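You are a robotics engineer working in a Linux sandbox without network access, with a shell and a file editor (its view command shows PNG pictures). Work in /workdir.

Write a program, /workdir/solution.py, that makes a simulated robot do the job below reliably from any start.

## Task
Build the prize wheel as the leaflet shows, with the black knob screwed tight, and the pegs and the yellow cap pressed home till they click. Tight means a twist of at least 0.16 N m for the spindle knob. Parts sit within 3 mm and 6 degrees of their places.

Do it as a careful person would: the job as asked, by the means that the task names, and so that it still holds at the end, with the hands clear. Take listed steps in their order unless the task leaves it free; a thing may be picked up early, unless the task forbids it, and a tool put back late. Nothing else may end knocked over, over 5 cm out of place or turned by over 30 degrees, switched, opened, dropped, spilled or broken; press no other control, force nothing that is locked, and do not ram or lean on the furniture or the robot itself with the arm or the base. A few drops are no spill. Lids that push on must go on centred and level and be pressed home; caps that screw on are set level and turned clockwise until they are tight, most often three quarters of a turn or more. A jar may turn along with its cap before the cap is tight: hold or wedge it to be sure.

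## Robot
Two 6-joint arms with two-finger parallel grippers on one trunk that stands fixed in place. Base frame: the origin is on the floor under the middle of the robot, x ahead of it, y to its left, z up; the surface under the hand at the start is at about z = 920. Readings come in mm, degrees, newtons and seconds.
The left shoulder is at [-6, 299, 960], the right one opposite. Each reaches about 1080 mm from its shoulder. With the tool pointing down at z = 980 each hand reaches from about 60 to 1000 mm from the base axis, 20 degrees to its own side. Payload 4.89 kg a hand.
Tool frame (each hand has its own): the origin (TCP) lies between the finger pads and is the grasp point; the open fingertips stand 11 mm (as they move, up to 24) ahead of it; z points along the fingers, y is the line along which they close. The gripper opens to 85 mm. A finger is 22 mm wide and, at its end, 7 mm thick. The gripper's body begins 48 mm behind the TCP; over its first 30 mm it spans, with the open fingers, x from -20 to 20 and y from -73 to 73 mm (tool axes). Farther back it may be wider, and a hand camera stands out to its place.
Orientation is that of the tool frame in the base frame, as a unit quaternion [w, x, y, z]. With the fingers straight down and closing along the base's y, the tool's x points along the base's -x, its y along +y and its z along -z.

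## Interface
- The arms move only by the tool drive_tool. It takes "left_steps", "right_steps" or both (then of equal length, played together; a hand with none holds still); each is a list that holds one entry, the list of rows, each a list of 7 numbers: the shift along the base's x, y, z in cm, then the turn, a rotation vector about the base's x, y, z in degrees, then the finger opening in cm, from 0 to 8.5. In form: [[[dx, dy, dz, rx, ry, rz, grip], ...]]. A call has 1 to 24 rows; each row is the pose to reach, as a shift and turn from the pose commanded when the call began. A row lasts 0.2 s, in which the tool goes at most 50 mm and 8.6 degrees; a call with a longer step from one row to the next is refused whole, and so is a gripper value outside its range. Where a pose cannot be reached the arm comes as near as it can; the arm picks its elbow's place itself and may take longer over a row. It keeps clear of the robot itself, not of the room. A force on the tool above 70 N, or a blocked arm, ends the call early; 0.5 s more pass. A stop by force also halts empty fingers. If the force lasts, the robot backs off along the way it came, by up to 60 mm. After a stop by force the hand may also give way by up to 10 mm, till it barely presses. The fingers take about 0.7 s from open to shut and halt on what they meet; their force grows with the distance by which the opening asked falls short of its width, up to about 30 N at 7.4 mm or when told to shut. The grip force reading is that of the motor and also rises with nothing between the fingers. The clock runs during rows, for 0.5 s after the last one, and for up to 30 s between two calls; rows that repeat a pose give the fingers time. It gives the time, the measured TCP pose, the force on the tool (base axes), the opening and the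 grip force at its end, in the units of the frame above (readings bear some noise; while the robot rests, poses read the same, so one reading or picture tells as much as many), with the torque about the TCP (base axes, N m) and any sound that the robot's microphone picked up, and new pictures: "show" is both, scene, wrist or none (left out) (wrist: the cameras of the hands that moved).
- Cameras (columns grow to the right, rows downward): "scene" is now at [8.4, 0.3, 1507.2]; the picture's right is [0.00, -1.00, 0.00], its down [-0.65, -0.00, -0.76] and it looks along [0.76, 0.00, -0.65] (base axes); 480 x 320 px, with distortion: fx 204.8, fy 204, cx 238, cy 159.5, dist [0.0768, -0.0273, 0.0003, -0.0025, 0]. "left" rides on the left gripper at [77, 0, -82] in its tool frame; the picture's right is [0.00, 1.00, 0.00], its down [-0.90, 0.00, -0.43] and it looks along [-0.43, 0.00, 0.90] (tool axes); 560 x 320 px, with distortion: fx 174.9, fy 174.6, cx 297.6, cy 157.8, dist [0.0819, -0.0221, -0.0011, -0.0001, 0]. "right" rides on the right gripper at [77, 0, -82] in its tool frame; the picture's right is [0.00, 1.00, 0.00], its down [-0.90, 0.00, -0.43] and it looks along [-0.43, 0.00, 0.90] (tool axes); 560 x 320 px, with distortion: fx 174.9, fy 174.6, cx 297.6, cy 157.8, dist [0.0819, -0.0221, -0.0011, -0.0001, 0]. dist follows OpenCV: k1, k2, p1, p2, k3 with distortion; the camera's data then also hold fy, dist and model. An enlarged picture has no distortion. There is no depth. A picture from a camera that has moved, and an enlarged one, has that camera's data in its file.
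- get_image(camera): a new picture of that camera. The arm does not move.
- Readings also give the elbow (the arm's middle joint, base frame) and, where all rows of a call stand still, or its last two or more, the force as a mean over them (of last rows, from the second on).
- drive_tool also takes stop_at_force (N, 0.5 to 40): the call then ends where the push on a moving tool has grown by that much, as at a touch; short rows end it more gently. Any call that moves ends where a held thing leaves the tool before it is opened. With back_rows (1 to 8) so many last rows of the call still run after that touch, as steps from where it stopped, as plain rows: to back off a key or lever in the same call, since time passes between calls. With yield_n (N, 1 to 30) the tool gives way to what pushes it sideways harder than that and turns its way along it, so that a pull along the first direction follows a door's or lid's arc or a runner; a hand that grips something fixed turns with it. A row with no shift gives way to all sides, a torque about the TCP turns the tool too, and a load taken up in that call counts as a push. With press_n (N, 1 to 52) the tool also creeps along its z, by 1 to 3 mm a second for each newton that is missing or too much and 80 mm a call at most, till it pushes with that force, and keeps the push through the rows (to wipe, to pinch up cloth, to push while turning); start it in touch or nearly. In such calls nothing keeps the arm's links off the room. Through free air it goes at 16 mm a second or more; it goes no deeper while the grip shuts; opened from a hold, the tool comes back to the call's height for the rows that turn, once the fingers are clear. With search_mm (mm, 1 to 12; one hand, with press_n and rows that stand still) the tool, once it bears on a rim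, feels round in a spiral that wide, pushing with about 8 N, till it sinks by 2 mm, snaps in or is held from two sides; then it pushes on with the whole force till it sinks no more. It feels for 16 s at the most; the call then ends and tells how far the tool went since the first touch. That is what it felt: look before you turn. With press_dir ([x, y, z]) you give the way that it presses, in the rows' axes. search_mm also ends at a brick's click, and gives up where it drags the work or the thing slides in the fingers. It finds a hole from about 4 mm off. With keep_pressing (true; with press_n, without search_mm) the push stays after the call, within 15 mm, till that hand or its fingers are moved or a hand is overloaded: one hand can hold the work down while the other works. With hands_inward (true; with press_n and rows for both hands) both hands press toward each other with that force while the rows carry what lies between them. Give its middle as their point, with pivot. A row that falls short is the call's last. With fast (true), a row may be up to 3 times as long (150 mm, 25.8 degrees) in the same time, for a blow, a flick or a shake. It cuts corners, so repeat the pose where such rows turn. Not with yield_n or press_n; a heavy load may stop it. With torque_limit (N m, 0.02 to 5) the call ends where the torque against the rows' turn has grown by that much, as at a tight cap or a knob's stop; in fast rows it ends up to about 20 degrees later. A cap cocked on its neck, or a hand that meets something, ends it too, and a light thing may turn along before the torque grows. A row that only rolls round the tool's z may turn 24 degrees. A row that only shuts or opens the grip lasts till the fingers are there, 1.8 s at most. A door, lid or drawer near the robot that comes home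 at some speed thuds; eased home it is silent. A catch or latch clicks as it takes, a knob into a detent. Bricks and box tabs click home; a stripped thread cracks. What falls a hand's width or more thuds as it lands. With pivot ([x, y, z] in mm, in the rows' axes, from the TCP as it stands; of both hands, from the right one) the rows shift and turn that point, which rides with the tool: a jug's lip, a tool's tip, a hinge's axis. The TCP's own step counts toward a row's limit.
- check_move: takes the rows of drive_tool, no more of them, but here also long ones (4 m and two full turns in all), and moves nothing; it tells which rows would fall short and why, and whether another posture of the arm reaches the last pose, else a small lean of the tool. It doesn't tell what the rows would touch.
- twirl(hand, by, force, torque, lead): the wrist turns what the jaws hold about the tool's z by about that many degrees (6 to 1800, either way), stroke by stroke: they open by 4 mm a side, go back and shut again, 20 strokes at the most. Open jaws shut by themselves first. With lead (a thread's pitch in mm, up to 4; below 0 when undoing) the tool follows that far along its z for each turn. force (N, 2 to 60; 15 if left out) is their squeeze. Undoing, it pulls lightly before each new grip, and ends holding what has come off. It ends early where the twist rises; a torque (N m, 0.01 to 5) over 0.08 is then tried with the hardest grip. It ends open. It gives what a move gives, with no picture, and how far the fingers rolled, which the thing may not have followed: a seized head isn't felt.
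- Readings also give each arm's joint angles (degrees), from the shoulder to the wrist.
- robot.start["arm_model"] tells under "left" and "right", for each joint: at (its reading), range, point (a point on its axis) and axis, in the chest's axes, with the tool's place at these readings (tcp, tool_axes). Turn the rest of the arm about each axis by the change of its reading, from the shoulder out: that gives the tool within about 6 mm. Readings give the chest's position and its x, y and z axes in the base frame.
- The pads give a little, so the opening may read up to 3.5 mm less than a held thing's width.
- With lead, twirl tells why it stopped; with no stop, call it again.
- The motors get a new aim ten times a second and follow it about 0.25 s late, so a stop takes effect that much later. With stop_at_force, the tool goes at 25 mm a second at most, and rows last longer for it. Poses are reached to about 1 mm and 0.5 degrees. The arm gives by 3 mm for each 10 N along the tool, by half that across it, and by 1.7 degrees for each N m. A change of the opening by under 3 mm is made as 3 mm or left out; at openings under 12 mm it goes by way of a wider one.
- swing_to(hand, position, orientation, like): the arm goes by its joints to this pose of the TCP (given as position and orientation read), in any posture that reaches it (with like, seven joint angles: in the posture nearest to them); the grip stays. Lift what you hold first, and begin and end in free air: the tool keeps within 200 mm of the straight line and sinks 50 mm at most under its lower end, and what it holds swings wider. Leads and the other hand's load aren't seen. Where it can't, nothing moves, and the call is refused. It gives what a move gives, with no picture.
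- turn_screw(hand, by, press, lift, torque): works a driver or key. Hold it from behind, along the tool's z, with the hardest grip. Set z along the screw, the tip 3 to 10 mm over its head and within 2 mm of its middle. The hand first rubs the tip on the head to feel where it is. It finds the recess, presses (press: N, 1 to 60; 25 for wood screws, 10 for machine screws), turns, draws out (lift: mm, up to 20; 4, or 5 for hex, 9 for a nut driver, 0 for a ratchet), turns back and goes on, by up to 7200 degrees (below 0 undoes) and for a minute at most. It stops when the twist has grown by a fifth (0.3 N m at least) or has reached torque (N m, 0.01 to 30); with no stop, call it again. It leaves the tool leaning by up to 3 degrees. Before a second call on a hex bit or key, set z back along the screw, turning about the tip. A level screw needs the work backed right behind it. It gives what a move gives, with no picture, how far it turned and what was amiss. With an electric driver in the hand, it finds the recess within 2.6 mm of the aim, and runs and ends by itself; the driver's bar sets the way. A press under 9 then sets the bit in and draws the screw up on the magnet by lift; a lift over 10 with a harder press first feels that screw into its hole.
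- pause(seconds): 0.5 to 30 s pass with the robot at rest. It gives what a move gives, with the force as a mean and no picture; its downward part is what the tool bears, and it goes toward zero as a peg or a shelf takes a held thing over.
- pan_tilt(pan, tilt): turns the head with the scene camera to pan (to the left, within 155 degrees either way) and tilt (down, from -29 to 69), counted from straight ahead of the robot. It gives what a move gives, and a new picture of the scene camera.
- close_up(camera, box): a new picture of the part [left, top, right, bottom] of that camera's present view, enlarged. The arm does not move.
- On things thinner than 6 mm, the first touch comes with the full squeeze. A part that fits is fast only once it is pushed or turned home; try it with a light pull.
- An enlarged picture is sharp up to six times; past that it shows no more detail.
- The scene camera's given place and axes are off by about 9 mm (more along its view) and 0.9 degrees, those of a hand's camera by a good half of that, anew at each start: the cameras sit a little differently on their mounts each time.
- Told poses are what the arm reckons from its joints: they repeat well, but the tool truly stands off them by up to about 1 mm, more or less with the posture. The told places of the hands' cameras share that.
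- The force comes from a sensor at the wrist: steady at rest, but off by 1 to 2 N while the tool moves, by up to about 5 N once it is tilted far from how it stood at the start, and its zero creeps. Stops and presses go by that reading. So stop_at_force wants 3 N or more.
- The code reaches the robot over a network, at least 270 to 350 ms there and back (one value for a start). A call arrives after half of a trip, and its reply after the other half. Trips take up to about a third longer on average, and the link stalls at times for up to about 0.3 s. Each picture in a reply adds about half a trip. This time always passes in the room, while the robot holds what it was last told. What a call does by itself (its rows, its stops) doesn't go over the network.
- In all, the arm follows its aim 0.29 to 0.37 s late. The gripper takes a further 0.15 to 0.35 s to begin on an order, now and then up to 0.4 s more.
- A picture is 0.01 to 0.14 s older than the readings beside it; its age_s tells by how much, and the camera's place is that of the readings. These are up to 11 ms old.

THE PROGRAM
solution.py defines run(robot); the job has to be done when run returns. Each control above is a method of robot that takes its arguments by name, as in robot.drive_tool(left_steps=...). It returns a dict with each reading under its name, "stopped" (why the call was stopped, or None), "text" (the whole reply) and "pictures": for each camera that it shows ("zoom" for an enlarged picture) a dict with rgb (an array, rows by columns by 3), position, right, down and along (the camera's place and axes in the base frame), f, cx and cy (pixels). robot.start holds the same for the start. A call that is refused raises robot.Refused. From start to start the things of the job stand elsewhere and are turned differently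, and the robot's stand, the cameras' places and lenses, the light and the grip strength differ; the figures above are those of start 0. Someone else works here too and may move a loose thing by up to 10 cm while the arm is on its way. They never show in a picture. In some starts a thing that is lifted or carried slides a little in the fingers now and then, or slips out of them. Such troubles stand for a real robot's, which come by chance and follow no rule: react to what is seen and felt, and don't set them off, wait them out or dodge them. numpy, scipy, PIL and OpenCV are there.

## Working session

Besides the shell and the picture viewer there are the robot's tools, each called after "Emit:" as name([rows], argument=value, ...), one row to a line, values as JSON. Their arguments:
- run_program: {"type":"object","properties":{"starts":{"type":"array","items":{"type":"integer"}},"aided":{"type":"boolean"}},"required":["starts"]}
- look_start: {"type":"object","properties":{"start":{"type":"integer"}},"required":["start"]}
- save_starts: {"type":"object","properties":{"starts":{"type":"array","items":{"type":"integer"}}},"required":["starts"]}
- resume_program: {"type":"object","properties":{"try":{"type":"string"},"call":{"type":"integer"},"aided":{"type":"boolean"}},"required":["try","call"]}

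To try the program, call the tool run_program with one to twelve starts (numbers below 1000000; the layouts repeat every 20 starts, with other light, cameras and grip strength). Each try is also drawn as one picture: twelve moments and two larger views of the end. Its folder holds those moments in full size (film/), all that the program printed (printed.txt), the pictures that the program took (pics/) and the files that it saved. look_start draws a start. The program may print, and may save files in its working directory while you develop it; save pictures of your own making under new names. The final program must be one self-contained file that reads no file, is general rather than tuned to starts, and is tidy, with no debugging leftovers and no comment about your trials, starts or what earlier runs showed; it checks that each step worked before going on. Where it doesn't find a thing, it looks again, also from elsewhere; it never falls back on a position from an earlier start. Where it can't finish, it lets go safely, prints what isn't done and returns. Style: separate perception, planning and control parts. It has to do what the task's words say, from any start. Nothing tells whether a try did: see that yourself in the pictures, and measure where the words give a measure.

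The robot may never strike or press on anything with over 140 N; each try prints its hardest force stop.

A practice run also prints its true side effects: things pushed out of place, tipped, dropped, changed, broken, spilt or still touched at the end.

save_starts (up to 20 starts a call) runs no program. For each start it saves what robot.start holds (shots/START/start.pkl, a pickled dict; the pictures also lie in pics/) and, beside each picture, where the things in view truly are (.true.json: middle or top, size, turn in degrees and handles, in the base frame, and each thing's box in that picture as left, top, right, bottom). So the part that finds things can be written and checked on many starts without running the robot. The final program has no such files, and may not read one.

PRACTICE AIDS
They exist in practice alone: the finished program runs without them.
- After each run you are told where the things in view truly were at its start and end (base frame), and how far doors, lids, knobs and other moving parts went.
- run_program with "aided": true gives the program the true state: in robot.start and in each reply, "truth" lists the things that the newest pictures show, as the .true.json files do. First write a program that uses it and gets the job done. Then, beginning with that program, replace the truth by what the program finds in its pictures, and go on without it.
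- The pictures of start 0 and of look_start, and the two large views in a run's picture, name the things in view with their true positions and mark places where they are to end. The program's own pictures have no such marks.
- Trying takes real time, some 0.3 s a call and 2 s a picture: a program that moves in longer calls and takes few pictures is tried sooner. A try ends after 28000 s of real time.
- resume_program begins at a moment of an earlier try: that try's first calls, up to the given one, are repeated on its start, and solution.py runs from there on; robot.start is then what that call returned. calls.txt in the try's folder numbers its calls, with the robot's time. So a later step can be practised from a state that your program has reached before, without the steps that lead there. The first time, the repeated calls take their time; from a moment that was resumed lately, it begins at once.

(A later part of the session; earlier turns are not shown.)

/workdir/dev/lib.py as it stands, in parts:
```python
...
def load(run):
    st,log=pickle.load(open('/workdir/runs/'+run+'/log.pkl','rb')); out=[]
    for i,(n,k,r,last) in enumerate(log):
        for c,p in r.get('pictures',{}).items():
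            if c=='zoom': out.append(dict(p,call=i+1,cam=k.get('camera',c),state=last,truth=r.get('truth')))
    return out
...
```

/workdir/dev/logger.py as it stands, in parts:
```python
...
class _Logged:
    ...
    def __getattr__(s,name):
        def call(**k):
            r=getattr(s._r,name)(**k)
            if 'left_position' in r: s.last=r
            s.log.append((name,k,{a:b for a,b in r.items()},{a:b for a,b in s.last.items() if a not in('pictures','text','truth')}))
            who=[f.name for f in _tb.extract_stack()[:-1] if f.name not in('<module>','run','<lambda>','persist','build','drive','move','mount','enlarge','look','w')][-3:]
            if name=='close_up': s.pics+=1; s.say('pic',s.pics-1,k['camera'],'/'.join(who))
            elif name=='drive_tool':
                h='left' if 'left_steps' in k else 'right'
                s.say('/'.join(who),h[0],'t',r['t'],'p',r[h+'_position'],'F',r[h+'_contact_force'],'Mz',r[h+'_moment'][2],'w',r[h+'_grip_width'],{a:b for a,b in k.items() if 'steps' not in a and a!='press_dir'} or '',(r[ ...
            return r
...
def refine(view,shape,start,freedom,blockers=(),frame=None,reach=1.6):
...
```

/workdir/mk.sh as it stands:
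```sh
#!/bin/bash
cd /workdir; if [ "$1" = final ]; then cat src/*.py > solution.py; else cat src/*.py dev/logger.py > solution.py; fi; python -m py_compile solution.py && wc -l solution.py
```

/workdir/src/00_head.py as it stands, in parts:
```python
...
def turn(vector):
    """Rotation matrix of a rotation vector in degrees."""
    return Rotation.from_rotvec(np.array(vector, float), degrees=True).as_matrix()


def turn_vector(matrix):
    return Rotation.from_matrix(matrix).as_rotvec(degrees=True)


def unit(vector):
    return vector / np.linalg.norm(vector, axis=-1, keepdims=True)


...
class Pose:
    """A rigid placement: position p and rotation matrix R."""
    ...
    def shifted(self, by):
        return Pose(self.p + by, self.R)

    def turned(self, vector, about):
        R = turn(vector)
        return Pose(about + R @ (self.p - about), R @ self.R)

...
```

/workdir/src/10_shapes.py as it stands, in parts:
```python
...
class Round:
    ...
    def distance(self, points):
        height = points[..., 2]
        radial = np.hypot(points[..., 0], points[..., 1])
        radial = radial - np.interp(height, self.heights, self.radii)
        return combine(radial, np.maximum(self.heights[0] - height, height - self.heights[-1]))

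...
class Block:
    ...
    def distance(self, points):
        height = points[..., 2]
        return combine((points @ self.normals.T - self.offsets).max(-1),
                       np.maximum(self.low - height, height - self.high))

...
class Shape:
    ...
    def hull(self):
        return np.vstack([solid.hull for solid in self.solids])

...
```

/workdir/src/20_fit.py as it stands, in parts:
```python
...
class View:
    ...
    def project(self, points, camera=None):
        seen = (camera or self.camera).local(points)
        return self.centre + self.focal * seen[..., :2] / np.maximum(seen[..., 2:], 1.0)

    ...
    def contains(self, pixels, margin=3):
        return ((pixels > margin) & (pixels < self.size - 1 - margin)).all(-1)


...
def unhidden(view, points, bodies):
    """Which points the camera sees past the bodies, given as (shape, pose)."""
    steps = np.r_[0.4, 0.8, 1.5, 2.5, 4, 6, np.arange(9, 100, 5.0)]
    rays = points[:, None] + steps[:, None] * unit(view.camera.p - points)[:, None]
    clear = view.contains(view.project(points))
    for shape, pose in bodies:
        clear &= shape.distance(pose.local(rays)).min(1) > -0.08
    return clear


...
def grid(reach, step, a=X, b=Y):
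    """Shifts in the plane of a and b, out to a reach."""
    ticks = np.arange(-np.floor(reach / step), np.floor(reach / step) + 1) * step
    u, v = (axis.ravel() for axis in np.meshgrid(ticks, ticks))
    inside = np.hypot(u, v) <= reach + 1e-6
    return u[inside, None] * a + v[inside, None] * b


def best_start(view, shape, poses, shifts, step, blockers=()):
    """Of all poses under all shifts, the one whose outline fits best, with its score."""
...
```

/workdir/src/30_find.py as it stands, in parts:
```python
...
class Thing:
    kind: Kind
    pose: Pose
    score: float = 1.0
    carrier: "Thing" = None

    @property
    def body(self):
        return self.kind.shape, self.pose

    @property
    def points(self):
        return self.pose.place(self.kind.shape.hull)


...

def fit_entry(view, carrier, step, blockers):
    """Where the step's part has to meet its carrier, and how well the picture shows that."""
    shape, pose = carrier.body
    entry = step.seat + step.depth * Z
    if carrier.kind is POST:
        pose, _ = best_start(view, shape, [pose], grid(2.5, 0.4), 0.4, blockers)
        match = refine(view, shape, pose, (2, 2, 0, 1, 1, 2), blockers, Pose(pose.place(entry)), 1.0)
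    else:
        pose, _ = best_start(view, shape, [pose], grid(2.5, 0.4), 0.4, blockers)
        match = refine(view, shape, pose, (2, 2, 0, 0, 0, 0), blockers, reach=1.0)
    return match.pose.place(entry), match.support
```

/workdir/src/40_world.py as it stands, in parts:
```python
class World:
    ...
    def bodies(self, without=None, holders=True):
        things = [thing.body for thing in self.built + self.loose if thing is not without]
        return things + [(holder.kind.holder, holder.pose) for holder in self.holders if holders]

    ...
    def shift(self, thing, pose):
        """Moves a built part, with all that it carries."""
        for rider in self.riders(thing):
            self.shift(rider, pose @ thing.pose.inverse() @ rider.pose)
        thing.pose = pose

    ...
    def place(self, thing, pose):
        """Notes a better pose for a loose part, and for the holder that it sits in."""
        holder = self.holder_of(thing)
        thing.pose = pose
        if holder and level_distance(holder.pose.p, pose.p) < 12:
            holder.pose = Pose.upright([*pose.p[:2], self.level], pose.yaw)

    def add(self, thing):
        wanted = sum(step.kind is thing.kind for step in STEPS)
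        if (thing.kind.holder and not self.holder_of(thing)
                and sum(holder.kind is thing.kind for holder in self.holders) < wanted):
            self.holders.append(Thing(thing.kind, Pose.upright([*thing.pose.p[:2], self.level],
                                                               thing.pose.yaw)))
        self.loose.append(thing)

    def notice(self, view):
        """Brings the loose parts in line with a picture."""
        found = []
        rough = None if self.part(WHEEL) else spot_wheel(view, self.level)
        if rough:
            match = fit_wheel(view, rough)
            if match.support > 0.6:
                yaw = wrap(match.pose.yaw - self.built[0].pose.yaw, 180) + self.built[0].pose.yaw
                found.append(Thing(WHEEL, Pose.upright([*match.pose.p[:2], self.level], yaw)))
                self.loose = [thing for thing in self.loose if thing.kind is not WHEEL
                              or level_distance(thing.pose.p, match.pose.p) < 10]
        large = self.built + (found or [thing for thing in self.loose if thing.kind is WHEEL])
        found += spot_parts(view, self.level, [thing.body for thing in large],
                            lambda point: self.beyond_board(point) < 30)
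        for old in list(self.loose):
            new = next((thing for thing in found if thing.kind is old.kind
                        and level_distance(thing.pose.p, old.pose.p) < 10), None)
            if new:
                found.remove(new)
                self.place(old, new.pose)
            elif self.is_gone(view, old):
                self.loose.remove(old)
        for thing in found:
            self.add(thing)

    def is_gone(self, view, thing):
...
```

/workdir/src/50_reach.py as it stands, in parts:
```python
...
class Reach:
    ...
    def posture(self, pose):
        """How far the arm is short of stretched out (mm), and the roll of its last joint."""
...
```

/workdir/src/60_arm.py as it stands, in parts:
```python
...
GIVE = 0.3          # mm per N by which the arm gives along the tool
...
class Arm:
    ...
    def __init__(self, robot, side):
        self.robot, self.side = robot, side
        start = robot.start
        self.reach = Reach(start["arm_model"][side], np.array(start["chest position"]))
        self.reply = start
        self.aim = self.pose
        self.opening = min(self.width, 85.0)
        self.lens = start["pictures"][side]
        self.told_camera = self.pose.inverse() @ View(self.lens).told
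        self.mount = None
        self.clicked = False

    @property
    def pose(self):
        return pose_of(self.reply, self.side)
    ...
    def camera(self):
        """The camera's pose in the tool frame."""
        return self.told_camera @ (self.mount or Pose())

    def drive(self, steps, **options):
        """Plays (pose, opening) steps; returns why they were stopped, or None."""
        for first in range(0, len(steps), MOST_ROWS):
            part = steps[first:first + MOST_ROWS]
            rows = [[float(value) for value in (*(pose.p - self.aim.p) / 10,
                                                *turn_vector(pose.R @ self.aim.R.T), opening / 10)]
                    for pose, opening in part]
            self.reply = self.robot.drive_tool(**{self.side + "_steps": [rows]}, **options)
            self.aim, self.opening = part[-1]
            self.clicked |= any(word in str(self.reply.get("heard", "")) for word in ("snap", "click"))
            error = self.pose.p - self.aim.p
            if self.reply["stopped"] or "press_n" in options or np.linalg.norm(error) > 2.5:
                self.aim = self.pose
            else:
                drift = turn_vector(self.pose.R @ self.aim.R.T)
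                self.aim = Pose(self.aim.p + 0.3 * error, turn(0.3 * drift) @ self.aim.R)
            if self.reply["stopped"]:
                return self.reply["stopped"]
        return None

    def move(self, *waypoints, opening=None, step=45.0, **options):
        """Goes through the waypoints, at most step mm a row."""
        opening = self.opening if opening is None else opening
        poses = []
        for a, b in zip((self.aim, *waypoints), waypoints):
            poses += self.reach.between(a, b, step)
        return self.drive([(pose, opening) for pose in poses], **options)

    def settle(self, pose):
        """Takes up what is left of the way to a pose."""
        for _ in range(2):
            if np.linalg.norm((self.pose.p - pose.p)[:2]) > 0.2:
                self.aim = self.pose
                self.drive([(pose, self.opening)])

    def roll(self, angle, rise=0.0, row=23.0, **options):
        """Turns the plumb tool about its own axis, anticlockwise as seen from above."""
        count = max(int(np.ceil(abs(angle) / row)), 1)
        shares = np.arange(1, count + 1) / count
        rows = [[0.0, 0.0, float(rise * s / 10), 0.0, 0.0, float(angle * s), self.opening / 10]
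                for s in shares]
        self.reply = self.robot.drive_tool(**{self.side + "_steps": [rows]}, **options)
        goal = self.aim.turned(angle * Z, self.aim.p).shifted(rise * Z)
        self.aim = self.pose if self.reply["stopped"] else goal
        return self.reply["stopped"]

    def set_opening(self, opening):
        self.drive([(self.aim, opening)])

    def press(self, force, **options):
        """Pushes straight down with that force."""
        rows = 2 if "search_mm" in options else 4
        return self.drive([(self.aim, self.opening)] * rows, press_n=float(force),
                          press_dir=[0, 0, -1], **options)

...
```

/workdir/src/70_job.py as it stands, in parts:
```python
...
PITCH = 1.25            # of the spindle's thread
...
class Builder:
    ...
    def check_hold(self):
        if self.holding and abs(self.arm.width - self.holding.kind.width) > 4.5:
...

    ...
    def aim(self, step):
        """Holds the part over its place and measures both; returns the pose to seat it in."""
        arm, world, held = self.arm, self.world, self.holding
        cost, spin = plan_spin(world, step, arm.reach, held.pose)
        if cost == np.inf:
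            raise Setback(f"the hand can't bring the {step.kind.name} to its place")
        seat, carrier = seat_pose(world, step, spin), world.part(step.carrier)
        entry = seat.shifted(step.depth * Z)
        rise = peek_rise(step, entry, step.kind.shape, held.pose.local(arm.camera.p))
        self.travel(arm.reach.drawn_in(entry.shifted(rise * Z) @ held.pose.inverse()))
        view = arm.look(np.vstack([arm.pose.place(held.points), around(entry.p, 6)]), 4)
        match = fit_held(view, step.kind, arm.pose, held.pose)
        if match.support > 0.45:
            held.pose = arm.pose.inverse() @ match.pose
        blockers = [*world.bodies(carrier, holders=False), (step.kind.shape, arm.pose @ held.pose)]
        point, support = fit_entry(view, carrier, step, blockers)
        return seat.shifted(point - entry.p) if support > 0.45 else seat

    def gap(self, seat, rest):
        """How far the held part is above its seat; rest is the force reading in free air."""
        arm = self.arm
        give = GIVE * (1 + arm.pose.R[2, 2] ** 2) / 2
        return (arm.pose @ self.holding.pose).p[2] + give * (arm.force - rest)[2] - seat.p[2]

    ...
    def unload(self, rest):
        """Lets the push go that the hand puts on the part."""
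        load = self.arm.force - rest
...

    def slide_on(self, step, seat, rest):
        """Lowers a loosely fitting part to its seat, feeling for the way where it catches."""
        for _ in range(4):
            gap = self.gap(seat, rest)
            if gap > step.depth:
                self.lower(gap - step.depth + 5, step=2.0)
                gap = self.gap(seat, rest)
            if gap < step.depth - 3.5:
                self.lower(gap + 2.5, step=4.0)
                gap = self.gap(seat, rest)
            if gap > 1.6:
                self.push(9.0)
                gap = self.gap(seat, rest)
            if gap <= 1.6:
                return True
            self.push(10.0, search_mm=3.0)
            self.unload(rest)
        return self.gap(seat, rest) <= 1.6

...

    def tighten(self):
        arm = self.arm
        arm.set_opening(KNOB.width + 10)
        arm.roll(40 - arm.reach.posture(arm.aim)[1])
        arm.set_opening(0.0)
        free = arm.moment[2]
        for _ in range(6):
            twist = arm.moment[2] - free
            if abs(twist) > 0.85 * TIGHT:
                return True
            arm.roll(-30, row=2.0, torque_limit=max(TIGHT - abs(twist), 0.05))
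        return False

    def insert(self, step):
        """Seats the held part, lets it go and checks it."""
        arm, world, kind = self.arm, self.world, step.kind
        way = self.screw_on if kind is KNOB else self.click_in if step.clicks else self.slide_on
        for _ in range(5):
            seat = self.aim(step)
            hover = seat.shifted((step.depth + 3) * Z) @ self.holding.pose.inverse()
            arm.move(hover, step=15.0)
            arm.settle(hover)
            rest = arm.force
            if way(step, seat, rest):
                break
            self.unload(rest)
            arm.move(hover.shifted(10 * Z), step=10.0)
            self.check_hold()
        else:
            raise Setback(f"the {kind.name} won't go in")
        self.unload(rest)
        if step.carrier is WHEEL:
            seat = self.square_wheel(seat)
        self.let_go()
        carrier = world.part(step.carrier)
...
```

```bash
cd /workdir/dev; grep -E "notice|plan_grip|SETBACK" ../runs/013_start3/trace.txt | head -20 | cut -c1-260; python show.py 013_start3 20 21 22 23 24 28 --k=0.95 --cols=2
```

```text
18   > notice wheel(609,307,938)1.00 hub p(778,351,946)0.66 beari(778,272,938)0.79 knob(673,-63,938)0.53 post(757,-56,938)0.65
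18   > plan_grip ('bearing', 5.5, Grip(side='left', yaw=0, tilt=0, opening=44.0))
20   > notice wheel(609,307,938)1.00 hub p(778,351,946)0.66 beari(778,271,938)0.79 knob(673,-63,938)0.53 post(757,-56,938)0.65
34   > plan_grip ('wheel', 4.9, Grip(side='left', yaw=0, tilt=0, opening=52.0))
36   > notice wheel(609,307,938)1.00 hub p(778,351,946)0.66 knob(673,-63,938)0.53 post(757,-56,938)0.65
51   > plan_grip ('hub plate', 5.4, Grip(side='left', yaw=0, tilt=0, opening=58.0))
53   > notice hub p(778,351,946)0.66 knob(673,-63,938)0.53 post(757,-56,938)0.65
71   > plan_grip ('knob', 5.6, Grip(side='left', yaw=330, tilt=0, opening=46.0))
73   > notice post(757,-56,938)0.65 cap(672,-142,938)0.62 knob(617,-28,938)0.90 peg(597,-157,938)0.71 peg(598,-107,938)0.70 peg(598,-58,938)0.76 peg(543,-107,938)0.75
73   > plan_grip ('knob', 5.9, Grip(side='left', yaw=270, tilt=0, opening=46.0))
75   > notice post(757,-56,938)0.65 cap(672,-142,938)0.62 knob(617,-28,938)0.90 peg(597,-157,938)0.71 peg(598,-107,938)0.70 peg(598,-57,938)0.76 peg(543,-107,938)0.75 knob(601,-17,938)0.67 peg(543,-57,938)0.76
75   > plan_grip ('knob', 6.6, Grip(side='left', yaw=315, tilt=0, opening=46.0))
77   > notice post(757,-56,938)0.65 cap(672,-142,938)0.62 knob(617,-28,938)0.90 peg(597,-157,938)0.71 peg(598,-107,938)0.70 peg(598,-57,938)0.76 peg(542,-107,938)0.75 knob(600,-17,938)0.67 peg(543,-57,938)0.76
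149   > plan_grip ('peg', 6.4, Grip(side='left', yaw=45, tilt=0, opening=27.0))
151   > notice post(757,-56,938)0.65 cap(672,-143,938)0.62 knob(617,-28,938)0.90 peg(597,-157,938)0.71 peg(597,-108,938)0.70 peg(597,-58,938)0.76 peg(542,-108,938)0.75 peg(542,-58,938)0.76 arrow(771,-138,946)0.82
201 !!! SETBACK the peg won't go in
245 !!! SETBACK the peg won't go in
284 !!! SETBACK the peg won't go in
327 !!! SETBACK the peg won't go in
371 !!! SETBACK the peg won't go in
```

View /workdir/a.png

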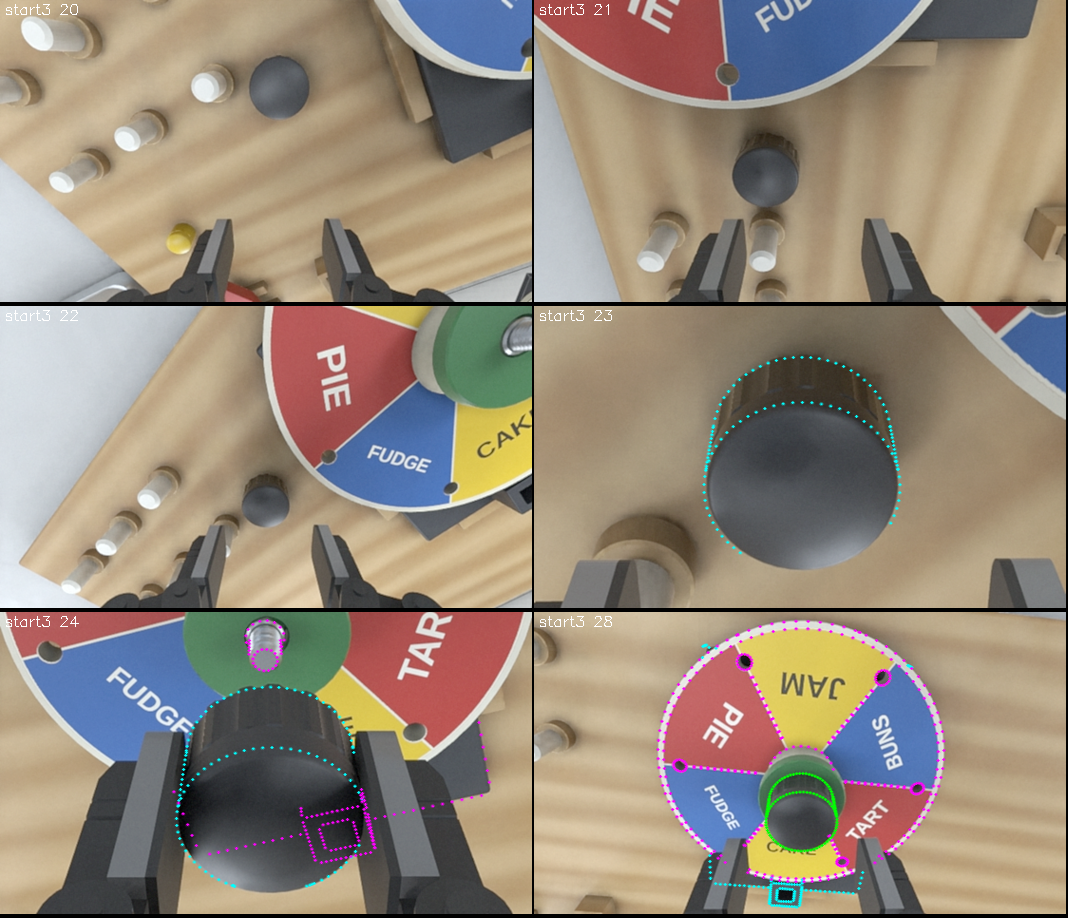

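```bash
cd /workdir/dev; python show.py 013_start3 9 10 14 17 18 30 --k=0.95 --cols=2; awk '$1>=19 && $1<=70' ../runs/013_start3/trace.txt | grep -vE "travel|pic [0-9]+ left|notice|fit " | cut -c1-150 | sed 's/the force on the tool changed.*/STOP/; s/_run_code\///; s/_run_module_as_main\///' | grep -E "slide_on|gap|push|lower"
```

```text
29   > gap 71.8
30 insert/slide_on/lower l t 61.8 p [592.9, 100.7, 1044.5] F [-0.5, 0.0, -1.4] Mz 0.02 w 30.0 {'stop_at_force': 6.0}  
30   > gap 63.12
31 insert/slide_on/lower l t 66.3 p [593.3, 100.6, 980.9] F [-0.4, -0.2, 1.3] Mz 0.02 w 30.0 {'stop_at_force': 6.0} STOP
31   > gap 0.33
46   > gap 52.69
47 insert/slide_on/lower l t 92.0 p [593.1, 101.3, 1050.0] F [-0.7, 0.0, -0.4] Mz 0.01 w 38.0 {'stop_at_force': 6.0}  
47   > gap 43.6
48 insert/slide_on/lower l t 95.6 p [592.9, 101.0, 1006.1] F [0.0, -1.0, 1.3] Mz 0.0 w 38.0 {'stop_at_force': 6.0} STOP
48   > gap 0.21
63   > gap 24.4
64 insert/slide_on/lower l t 121.9 p [591.5, 101.4, 1037.2] F [-0.3, -0.2, 0.2] Mz 0.02 w 44.0 {'stop_at_force': 6.0}  
64   > gap 16.2
65 insert/slide_on/lower l t 123.5 p [591.7, 101.5, 1029.6] F [0.7, 0.0, 1.9] Mz 0.01 w 44.0 {'stop_at_force': 6.0} STOP
65   > gap 9.11
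66 slide_on/push/press l t 125.3 p [592.3, 101.4, 1023.9] F [-0.3, 0.0, 1.0] Mz 0.01 w 44.0 {'press_n': 9.0}  
66   > gap 3.14
67 slide_on/push/press l t 136.1 p [592.9, 101.4, 1020.7] F [-0.3, -0.6, 1.3] Mz 0.01 w 44.0 {'press_n': 10.0, 'search_mm': 3.0} it sank and bears aga
67   > gap 0.04
68 insert/slide_on/lower l t 137.6 p [592.9, 101.4, 1020.7] F [-0.1, -0.1, 0.7] Mz 0.0 w 44.0 {'stop_at_force': 6.0} STOP
68   > gap -0.14
```

View /workdir/a.png

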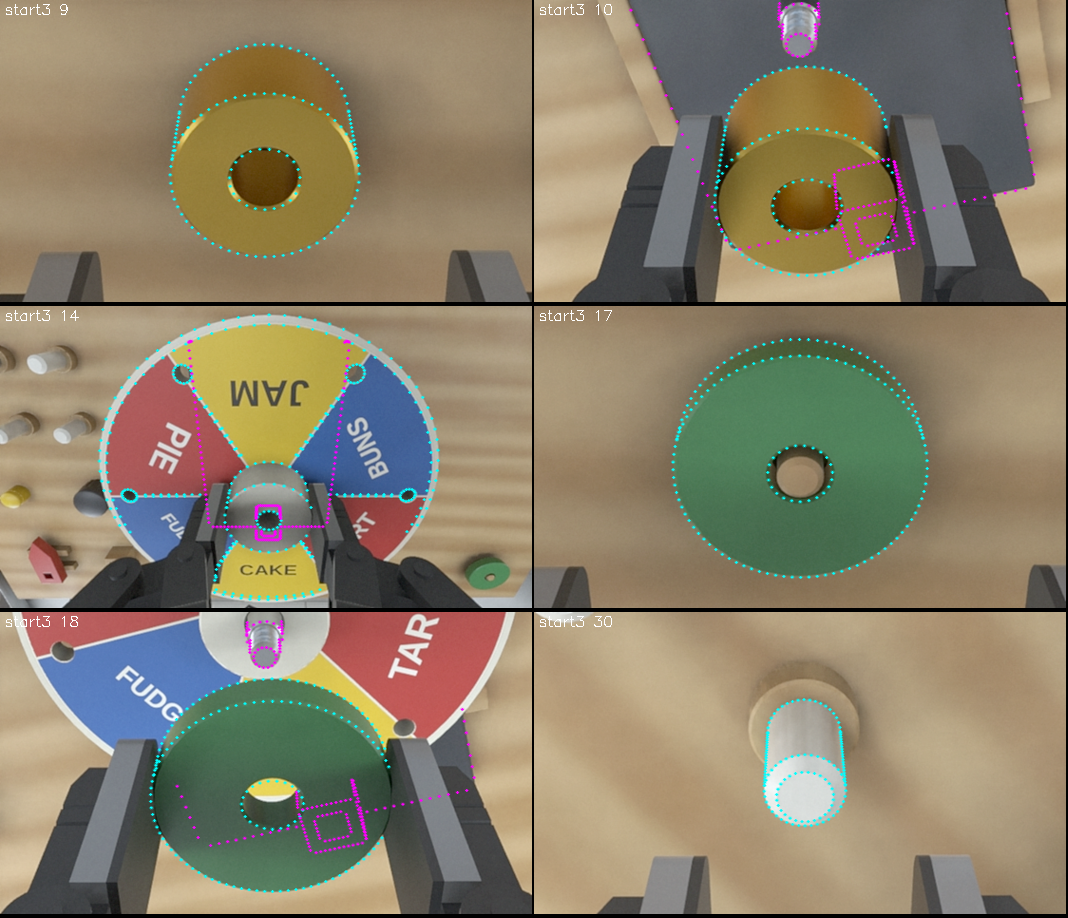

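```bash
cd /workdir; python - <<'E'
import re
def sub(f,a,b,n=1):
    s=open('src/'+f).read(); assert s.count(a)>=1,(f,a); open('src/'+f,'w').write(s.replace(a,b) if n==0 else s.replace(a,b,n))
sub('20_fit.py','''    steps = np.r_[0.4, 0.8, 1.5, 2.5, 4, 6, np.arange(9, 100, 5.0)]
    rays = points[:, None] + steps[:, None] * unit(view.camera.p - points)[:, None]
    clear = view.contains(view.project(points))
    for shape, pose in bodies:
        clear &= shape.distance(pose.local(rays)).min(1) > -0.08
    return clear
''','''    steps = np.r_[0.4, 0.8, 1.5, 2.5, 4, 6, np.arange(9, 240, 5.0)]
    rays = points[:, None] + steps[:, None] * unit(view.camera.p - points)[:, None]
    clear = view.contains(view.project(points))
    for shape, pose in bodies:
        local = pose.local(rays)
        near = ((local >= shape.hull.min(0)) & (local <= shape.hull.max(0))).all(-1) & clear[:, None]
        clear[np.nonzero(near)[0][shape.distance(local[near]) < -0.08]] = False
    return clear
''')
sub('60_arm.py','''        self.clicked = False

''','''        self.clicked = False
        self.tare()

''')
sub('60_arm.py','''    @property
    def force(self):
        return np.array(self.reply[self.side + "_contact_force"], float)
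''','''    def tare(self):
        """Takes the present force reading as that of free air."""
        self.rest = np.array(self.reply[self.side + "_contact_force"], float)

    @property
    def force(self):
        return self.reply[self.side + "_contact_force"] - self.rest
''')
sub('60_arm.py','''            error = self.pose.p - self.aim.p
            if self.reply["stopped"] or "press_n" in options or np.linalg.norm(error) > 2.5:
                self.aim = self.pose
            else:
                drift = turn_vector(self.pose.R @ self.aim.R.T)
                self.aim = Pose(self.aim.p + 0.3 * error, turn(0.3 * drift) @ self.aim.R)
            if self.reply["stopped"]:
                return self.reply["stopped"]
        return None
''','''            self.follow("press_n" in options)
            if self.reply["stopped"]:
                return self.reply["stopped"]
        return None

    def follow(self, pressed):
        """Keeps aim equal to the pose that the robot counts the next rows from."""
        pose = self.pose
        if self.reply["stopped"]:
            self.aim = pose
        elif pressed:
            self.aim = Pose([*self.aim.p[:2], pose.p[2] - GIVE * self.force[2]], self.aim.R)
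        elif np.linalg.norm(self.force) < 3:
            drift = turn_vector(pose.R @ self.aim.R.T)
            share = 0.2 if np.linalg.norm(pose.p - self.aim.p) < 1.5 else 1.0
            self.aim = Pose(self.aim.p + share * (pose.p - self.aim.p), turn(share * drift) @ self.aim.R)
''')
sub('60_arm.py','''    def settle(self, pose):
        """Takes up what is left of the way to a pose."""
        for _ in range(2):
            if np.linalg.norm((self.pose.p - pose.p)[:2]) > 0.2:
                self.aim = self.pose
                self.drive([(pose, self.opening)])
''','''    def unload(self):
        """Lets go of the push that the hand puts on what it touches."""
        if np.linalg.norm(self.force) > 3:
            self.move(self.aim.shifted(self.force * GIVE * [0.5, 0.5, 1]))
''')
sub('60_arm.py','''        goal = self.aim.turned(angle * Z, self.aim.p).shifted(rise * Z)
        self.aim = self.pose if self.reply["stopped"] else goal
''','''        self.aim = self.aim.turned(angle * Z, self.aim.p).shifted(rise * Z)
        self.follow(False)
''')
s=open('src/70_job.py').read()
a=s.index('    def gap(self, seat, rest):'); b=s.index('    def tighten(self):')
s=s[:a]+'''    def gap(self, seat):
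        """How far the held part is above its seat."""
        return (self.arm.pose @ self.holding.pose).p[2] - seat.p[2]

    def lower(self, height, step):
        """Lowers the hand by a height, until it touches."""
        self.arm.move(self.arm.aim.shifted(-height * Z), step=step, stop_at_force=6.0)
        self.check_hold()

    def push(self, force, **options):
        self.arm.press(force, **options)
        self.check_hold()

    def slide_on(self, step, seat):
        """Lowers a loosely fitting part to its seat, feeling for the way where it catches."""
        self.lower(self.gap(seat) - step.depth + 5, step=2.0)
        for _ in range(4):
            if 1.6 < self.gap(seat) < step.depth - 3.5:
                self.lower(self.gap(seat) + 2.5, step=4.0)
            before = self.gap(seat)
            if before > 1.6:
                self.push(9.0)
            if self.gap(seat) <= 1.6:
                return True
            if self.gap(seat) > before - 2:
                self.push(10.0, search_mm=3.0)
            self.arm.unload()
        return self.gap(seat) <= 1.6

    def click_in(self, step, seat):
        """Sets a part in its hole or on its pin, and presses it until it clicks."""
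        self.arm.clicked = False
        self.lower(self.gap(seat) - step.depth + 8, step=1.5)
        self.push(14.0)
        if not self.arm.clicked and self.gap(seat) > step.depth - 2 - 2.3 * (step.carrier is WHEEL):
            return False
        for force in (19.0, 24.0, 30.0, 38.0, 48.0):
            if not self.arm.clicked:
                self.push(force)
        return self.arm.clicked

    def screw_on(self, step, seat):
        """Sets the knob on the thread and turns it clockwise, stroke by stroke, until it is tight."""
        arm = self.arm
        self.lower(self.gap(seat) - step.depth + 9, step=2.0)
        self.push(6.0)
        if self.gap(seat) > step.depth - 2.5:
            self.push(8.0, search_mm=2.5)
        if self.gap(seat) > step.depth - 2.5:
            return False
        for _ in range(14):
            swing = min(arm.reach.posture(arm.aim)[1] + arm.reach.roll_limit - 22, 300)
            if arm.roll(-swing, -PITCH * swing / 360, torque_limit=0.12):
                if self.gap(seat) < 1.5:
                    return self.tighten()
            arm.set_opening(step.kind.width + 10)
            arm.roll(arm.reach.roll_limit - 8 - arm.reach.posture(arm.aim)[1])
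            arm.set_opening(0.0)
            self.check_hold()
        return False

'''+s[b:]
s=s.replace('''            arm.settle(hover)
            rest = arm.force
            if way(step, seat, rest):
                break
            self.unload(rest)
''','''            arm.tare()
            if way(step, seat):
                break
''').replace('        self.unload(rest)\n','        arm.unload()\n')
a=s.index('        blockers = [*world.bodies(carrier, holders=False), (step.kind.shape'); b=s.index('    def gap(self, seat):')
s=s[:a]+'''        blockers = [*world.bodies(carrier, holders=False), (step.kind.shape, arm.pose @ held.pose)]
        match = fit_entry(view, carrier, step, blockers)
        if match.support < 0.45:
            return seat
        if carrier.kind is WHEEL:
            world.shift(carrier, Pose(carrier.pose.p, match.pose.R))
        return seat.shifted(match.pose.place(step.seat + step.depth * Z) - entry.p)

'''+s[b:]
open('src/70_job.py','w').write(s)
s=open('src/30_find.py').read()
a=s.index('def fit_entry(')
s=s[:a]+'''def fit_entry(view, carrier, step, blockers):
    """The carrier's pose, from a close view of the place where the step's part meets it."""
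    shape, pose = carrier.body
    frame = Pose(pose.place(step.seat + step.depth * Z))
    if carrier.kind is WHEEL:
        poses = [pose.turned(by * Z, pose.p) for by in np.arange(-7, 7.1, 0.7)]
        pose, _ = best_start(view, shape, poses, grid(1, 0.5), 0.5, blockers)
        return refine(view, shape, pose, (1, 1, 0, 0, 0, 2), blockers, reach=1.0)
    pose, _ = best_start(view, shape, [pose], grid(2.5, 0.4), 0.4, blockers)
    freedom = (2, 2, 0, 1, 1, 2) if carrier.kind is POST else (2, 2, 0, 0, 0, 0)
    return refine(view, shape, pose, freedom, blockers, frame, 1.0)
'''
open('src/30_find.py','w').write(s)
sub('40_world.py','''        for thing in found:
            self.add(thing)
''','''            else:
                unseen.append(old)
        for thing in found:
            self.add(thing)
        for old in unseen:
            if self.is_surplus(old):
                self.loose.remove(old)

    def is_surplus(self, thing):
        """Whether more parts of its kind are known than the kit has."""
        known = sum(other.kind is thing.kind for other in self.loose + self.built)
        return known > sum(step.kind is thing.kind for step in STEPS)
''')
sub('40_world.py','''        for old in list(self.loose):
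''','''        unseen = []
        for old in list(self.loose):
''')
s=open('dev/logger.py').read()
s=s.replace("if f.name not in('<module>','run',","if f.name not in('<module>','_run_code','_run_module_as_main','run',").replace("(r['stopped'] or '')[:120].split('): ')[-1][:70]","(r['stopped'] or '').split('): ')[-1].replace('the force on the tool changed by as much as was asked','TOUCH').replace('the commanded pose is now the measured pose','')[:90]")
open('dev/logger.py','w').write(s)
E
./mk.sh; python - <<'E'
import pickle
st,log,notes=pickle.load(open('/workdir/runs/013_start3/log2.pkl','rb'))
print(log[66][2]['stopped'],'|',log[66][2]['text'][-500:]); print(log[161][2]['stopped'])
E
```

```text
1674 solution.py
stopped in row 2 (left hand): it sank and bears again, or is held from two sides; the commanded pose is now the measured one | t_grip_force: 0.2
right_joint angles: [-40.3, -12.8, 0.0, 92.8, 79.8, 89.9, -40.2]
right_elbow: [-7.0, -354.1, 1373.9]
left joints allow a turn about the tool's z of: [170.0, -170.0]
the left tool went since the first touch: [0.3, 0.1, -0.2]
chest position: [0.1, 0.0, 960.0]
chest axes: [[1.0, 0.0, 0.0001], [0.0, 1.0, 0.0], [-0.0001, 0.0, 1.0]]
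head pan, tilt: [-0.1, 38.0]
stopped in row 2 (left hand): it sank and bears again, or is held from two sides; the commanded pose is now the measured one
stopped in row 8 (left hand): the force on the tool changed by as much as was asked; the commanded pose now lies on the row's line, as far along as the tool got
```

Emit:
run_program(starts=[3,6,7,9], aided=true)

```text
start 3: the program ran to its end; ended at 568 s after 289 calls; force stops 0; side effects: none; picture: runs/017_start3/film.png
truly, at the start (base frame, mm): brass bearing middle [778.0, 272.0, 950.0], turned -90.0 degrees; painted wheel middle [608.0, 307.0, 954.0], turned -90.0 degrees; hub plate middle [778.0, 352.0, 952.0], turned -90.0 degrees; pointer post middle [758.0, -58.0, 980.0], turned -90.0 degrees; pointer arrow middle [754.0, -138.0, 953.0], turned -90.0 degrees; wheel peg middle [543.0, -58.0, 956.0], turned -90.0 degrees; wheel peg middle [543.0, -108.0, 956.0], turned -90.0 degrees; wheel peg middle [543.0, -158.0, 956.0], turned -90.0 degrees; wheel peg middle [598.0, -58.0, 956.0], turned -90.0 degrees; wheel peg middle [598.0, -108.0, 956.0], turned -90.0 degrees; wheel peg middle [598.0, -158.0, 956.0], turned -90.0 degrees; spindle knob middle [673.0, -63.0, 951.0], turned -90.0 degrees; pointer cap middle [673.0, -143.0, 948.0], turned -90.0 degrees; wheel plinth middle [622.0, 102.0, 980.0], turned -90.0 degrees; prize wheel board middle [668.0, 102.0, 939.0], turned -90.0 degrees; measuring cup middle [639.0, 530.0, 950.0], turned 110.0 degrees
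truly, at the end (base frame, mm): brass bearing middle [593.0, 102.0, 962.0], turned -106.0 degrees; painted wheel middle [592.0, 102.0, 986.0], turned -90.0 degrees; hub plate middle [592.0, 102.0, 1004.0], turned -105.0 degrees; pointer post middle [694.0, 102.0, 992.0], turned -90.0 degrees; pointer arrow middle [675.0, 102.0, 1016.0], turned -91.0 degrees; wheel peg middle [593.0, 170.0, 989.0], turned -60.0 degrees; wheel peg middle [534.0, 68.0, 989.0], turned -75.0 degrees; wheel peg middle [651.0, 68.0, 989.0], turned -61.0 degrees; wheel peg middle [651.0, 136.0, 990.0], turned -74.0 degrees; wheel peg middle [534.0, 136.0, 989.0], turned -75.0 degrees; wheel peg middle [592.0, 34.0, 990.0], turned -104.0 degrees; spindle knob middle [593.0, 102.0, 1021.0], turned -69.0 degrees; pointer cap middle [694.0, 102.0, 1031.0], turned -112.0 degrees; measuring cup middle [639.0, 530.0, 950.0], turned 110.0 degrees; wooden spoon middle [555.0, 743.0, 926.0], turned 86.0 degrees; pie plate middle [660.0, 770.0, 932.0], turned 90.0 degrees
The prize wheel is built.
t 567.8

start 6: the program ran to its end; ended at 577 s after 301 calls; force stops 0; side effects: none; picture: runs/017_start6/film.png
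truly, at the start (base frame, mm): brass bearing middle [878.0, 272.0, 950.0], turned -90.0 degrees; painted wheel middle [708.0, 307.0, 954.0], turned -90.0 degrees; hub plate middle [878.0, 352.0, 952.0], turned -90.0 degrees; pointer post middle [858.0, -58.0, 980.0], turned -90.0 degrees; pointer arrow middle [854.0, -138.0, 953.0], turned -90.0 degrees; wheel peg middle [643.0, -58.0, 956.0], turned -90.0 degrees; wheel peg middle [643.0, -108.0, 956.0], turned -90.0 degrees; wheel peg middle [643.0, -158.0, 956.0], turned -90.0 degrees; wheel peg middle [698.0, -58.0, 956.0], turned -90.0 degrees; wheel peg middle [698.0, -108.0, 956.0], turned -90.0 degrees; wheel peg middle [698.0, -158.0, 956.0], turned -90.0 degrees; spindle knob middle [773.0, -63.0, 951.0], turned -90.0 degrees; pointer cap middle [773.0, -143.0, 948.0], turned -90.0 degrees; wheel plinth middle [722.0, 102.0, 980.0], turned -90.0 degrees
truly, at the end (base frame, mm): brass bearing middle [693.0, 102.0, 962.0], turned -105.0 degrees; painted wheel middle [692.0, 102.0, 986.0], turned -89.0 degrees; hub plate middle [692.0, 102.0, 1004.0], turned -105.0 degrees; pointer post middle [794.0, 102.0, 992.0], turned -90.0 degrees; pointer arrow middle [774.0, 102.0, 1016.0], turned -90.0 degrees; wheel peg middle [692.0, 170.0, 989.0], turned -104.0 degrees; wheel peg middle [634.0, 67.0, 989.0], turned -75.0 degrees; wheel peg middle [752.0, 69.0, 989.0], turned -89.0 degrees; wheel peg middle [751.0, 136.0, 989.0], turned -74.0 degrees; wheel peg middle [633.0, 135.0, 989.0], turned -75.0 degrees; wheel peg middle [693.0, 34.0, 989.0], turned -59.0 degrees; spindle knob middle [693.0, 102.0, 1021.0], turned -75.0 degrees; pointer cap middle [793.0, 102.0, 1031.0], turned -82.0 degrees; measuring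 cup middle [739.0, 530.0, 950.0], turned 110.0 degrees; wooden spoon middle [655.0, 743.0, 926.0], turned 86.0 degrees
The prize wheel is built.
t 576.9

start 7: the program ran to its end; ended at 593 s after 289 calls; force stops 0; side effects: none; picture: runs/017_start7/film.png
truly, at the start (base frame, mm): brass bearing middle [828.0, 222.0, 950.0], turned -90.0 degrees; painted wheel middle [658.0, 257.0, 954.0], turned -90.0 degrees; hub plate middle [828.0, 302.0, 952.0], turned -90.0 degrees; pointer post middle [808.0, -108.0, 980.0], turned -90.0 degrees; pointer arrow middle [804.0, -188.0, 953.0], turned -90.0 degrees; wheel peg middle [593.0, -108.0, 956.0], turned -90.0 degrees; wheel peg middle [593.0, -158.0, 956.0], turned -90.0 degrees; wheel peg middle [593.0, -208.0, 956.0], turned -90.0 degrees; wheel peg middle [648.0, -108.0, 956.0], turned -90.0 degrees; wheel peg middle [648.0, -158.0, 956.0], turned -90.0 degrees; wheel peg middle [648.0, -208.0, 956.0], turned -90.0 degrees; spindle knob middle [723.0, -113.0, 951.0], turned -90.0 degrees; pointer cap middle [723.0, -193.0, 948.0], turned -90.0 degrees; wheel plinth middle [672.0, 52.0, 980.0], turned -90.0 degrees; prize wheel board middle [718.0, 52.0, 939.0], turned -90.0 degrees; dinner bun middle [840.0, -345.0, 942.0]
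truly, at the end (base frame, mm): brass bearing middle [644.0, 53.0, 962.0], turned -107.0 degrees; painted wheel middle [644.0, 53.0, 986.0], turned -89.0 degrees; hub plate middle [644.0, 53.0, 1004.0], turned -113.0 degrees; pointer post middle [746.0, 53.0, 992.0], turned -90.0 degrees; pointer arrow middle [726.0, 54.0, 1016.0], turned -91.0 degrees; wheel peg middle [643.0, 121.0, 989.0], turned -59.0 degrees; wheel peg middle [586.0, 19.0, 990.0], turned -74.0 degrees; wheel peg middle [703.0, 20.0, 989.0], turned -90.0 degrees; wheel peg middle [702.0, 88.0, 989.0], turned -82.0 degrees; wheel peg middle [585.0, 86.0, 989.0], turned -89.0 degrees; wheel peg middle [645.0, -15.0, 989.0], turned -44.0 degrees; spindle knob middle [644.0, 53.0, 1021.0], turned -104.0 degrees; pointer cap middle [745.0, 53.0, 1031.0], turned -75.0 degrees; wooden spoon middle [605.0, 693.0, 926.0], turned 86.0 degrees; measuring cup middle [689.0, 480.0, 950.0], turned 110.0 degrees; pie plate middle [710.0, 720.0, 932.0], turned 90.0 degrees
The prize wheel is built.
t 593.0

start 9: the program ran to its end; ended at 644 s after 305 calls; force stops 0; side effects: none; picture: runs/017_start9/film.png
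truly, at the start (base frame, mm): brass bearing middle [828.0, 172.0, 950.0], turned -90.0 degrees; painted wheel middle [658.0, 207.0, 954.0], turned -90.0 degrees; hub plate middle [828.0, 252.0, 952.0], turned -90.0 degrees; pointer post middle [808.0, -158.0, 980.0], turned -90.0 degrees; pointer arrow middle [804.0, -238.0, 953.0], turned -90.0 degrees; wheel peg middle [593.0, -158.0, 956.0], turned -90.0 degrees; wheel peg middle [593.0, -208.0, 956.0], turned -90.0 degrees; wheel peg middle [593.0, -258.0, 956.0], turned -90.0 degrees; wheel peg middle [648.0, -158.0, 956.0], turned -90.0 degrees; wheel peg middle [648.0, -208.0, 956.0], turned -90.0 degrees; wheel peg middle [648.0, -258.0, 956.0], turned -90.0 degrees; spindle knob middle [723.0, -163.0, 951.0], turned -90.0 degrees; pointer cap middle [723.0, -243.0, 948.0], turned -90.0 degrees; wheel plinth middle [672.0, 2.0, 980.0], turned -90.0 degrees; prize wheel board middle [718.0, 2.0, 939.0], turned -90.0 degrees
truly, at the end (base frame, mm): brass bearing middle [643.0, 1.0, 962.0], turned -103.0 degrees; painted wheel middle [642.0, 2.0, 986.0], turned -90.0 degrees; hub plate middle [642.0, 2.0, 1004.0], turned -128.0 degrees; pointer post middle [744.0, 2.0, 992.0], turned -90.0 degrees; pointer arrow middle [725.0, 1.0, 1017.0], turned -90.0 degrees; wheel peg middle [642.0, 70.0, 989.0], turned -60.0 degrees; wheel peg middle [584.0, -32.0, 989.0], turned -75.0 degrees; wheel peg middle [701.0, -32.0, 989.0], turned -75.0 degrees; wheel peg middle [701.0, 36.0, 989.0], turned -80.0 degrees; wheel peg middle [583.0, 36.0, 989.0], turned -75.0 degrees; wheel peg middle [643.0, -66.0, 989.0], turned -90.0 degrees; spindle knob middle [642.0, 2.0, 1021.0], turned -70.0 degrees; pointer cap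 middle [744.0, 2.0, 1031.0], turned -90.0 degrees; wooden spoon middle [605.0, 643.0, 926.0], turned 86.0 degrees; pie plate middle [710.0, 670.0, 932.0], turned 90.0 degrees; measuring cup middle [689.0, 430.0, 950.0], turned 110.0 degrees
The prize wheel is built.
t 644.2
```

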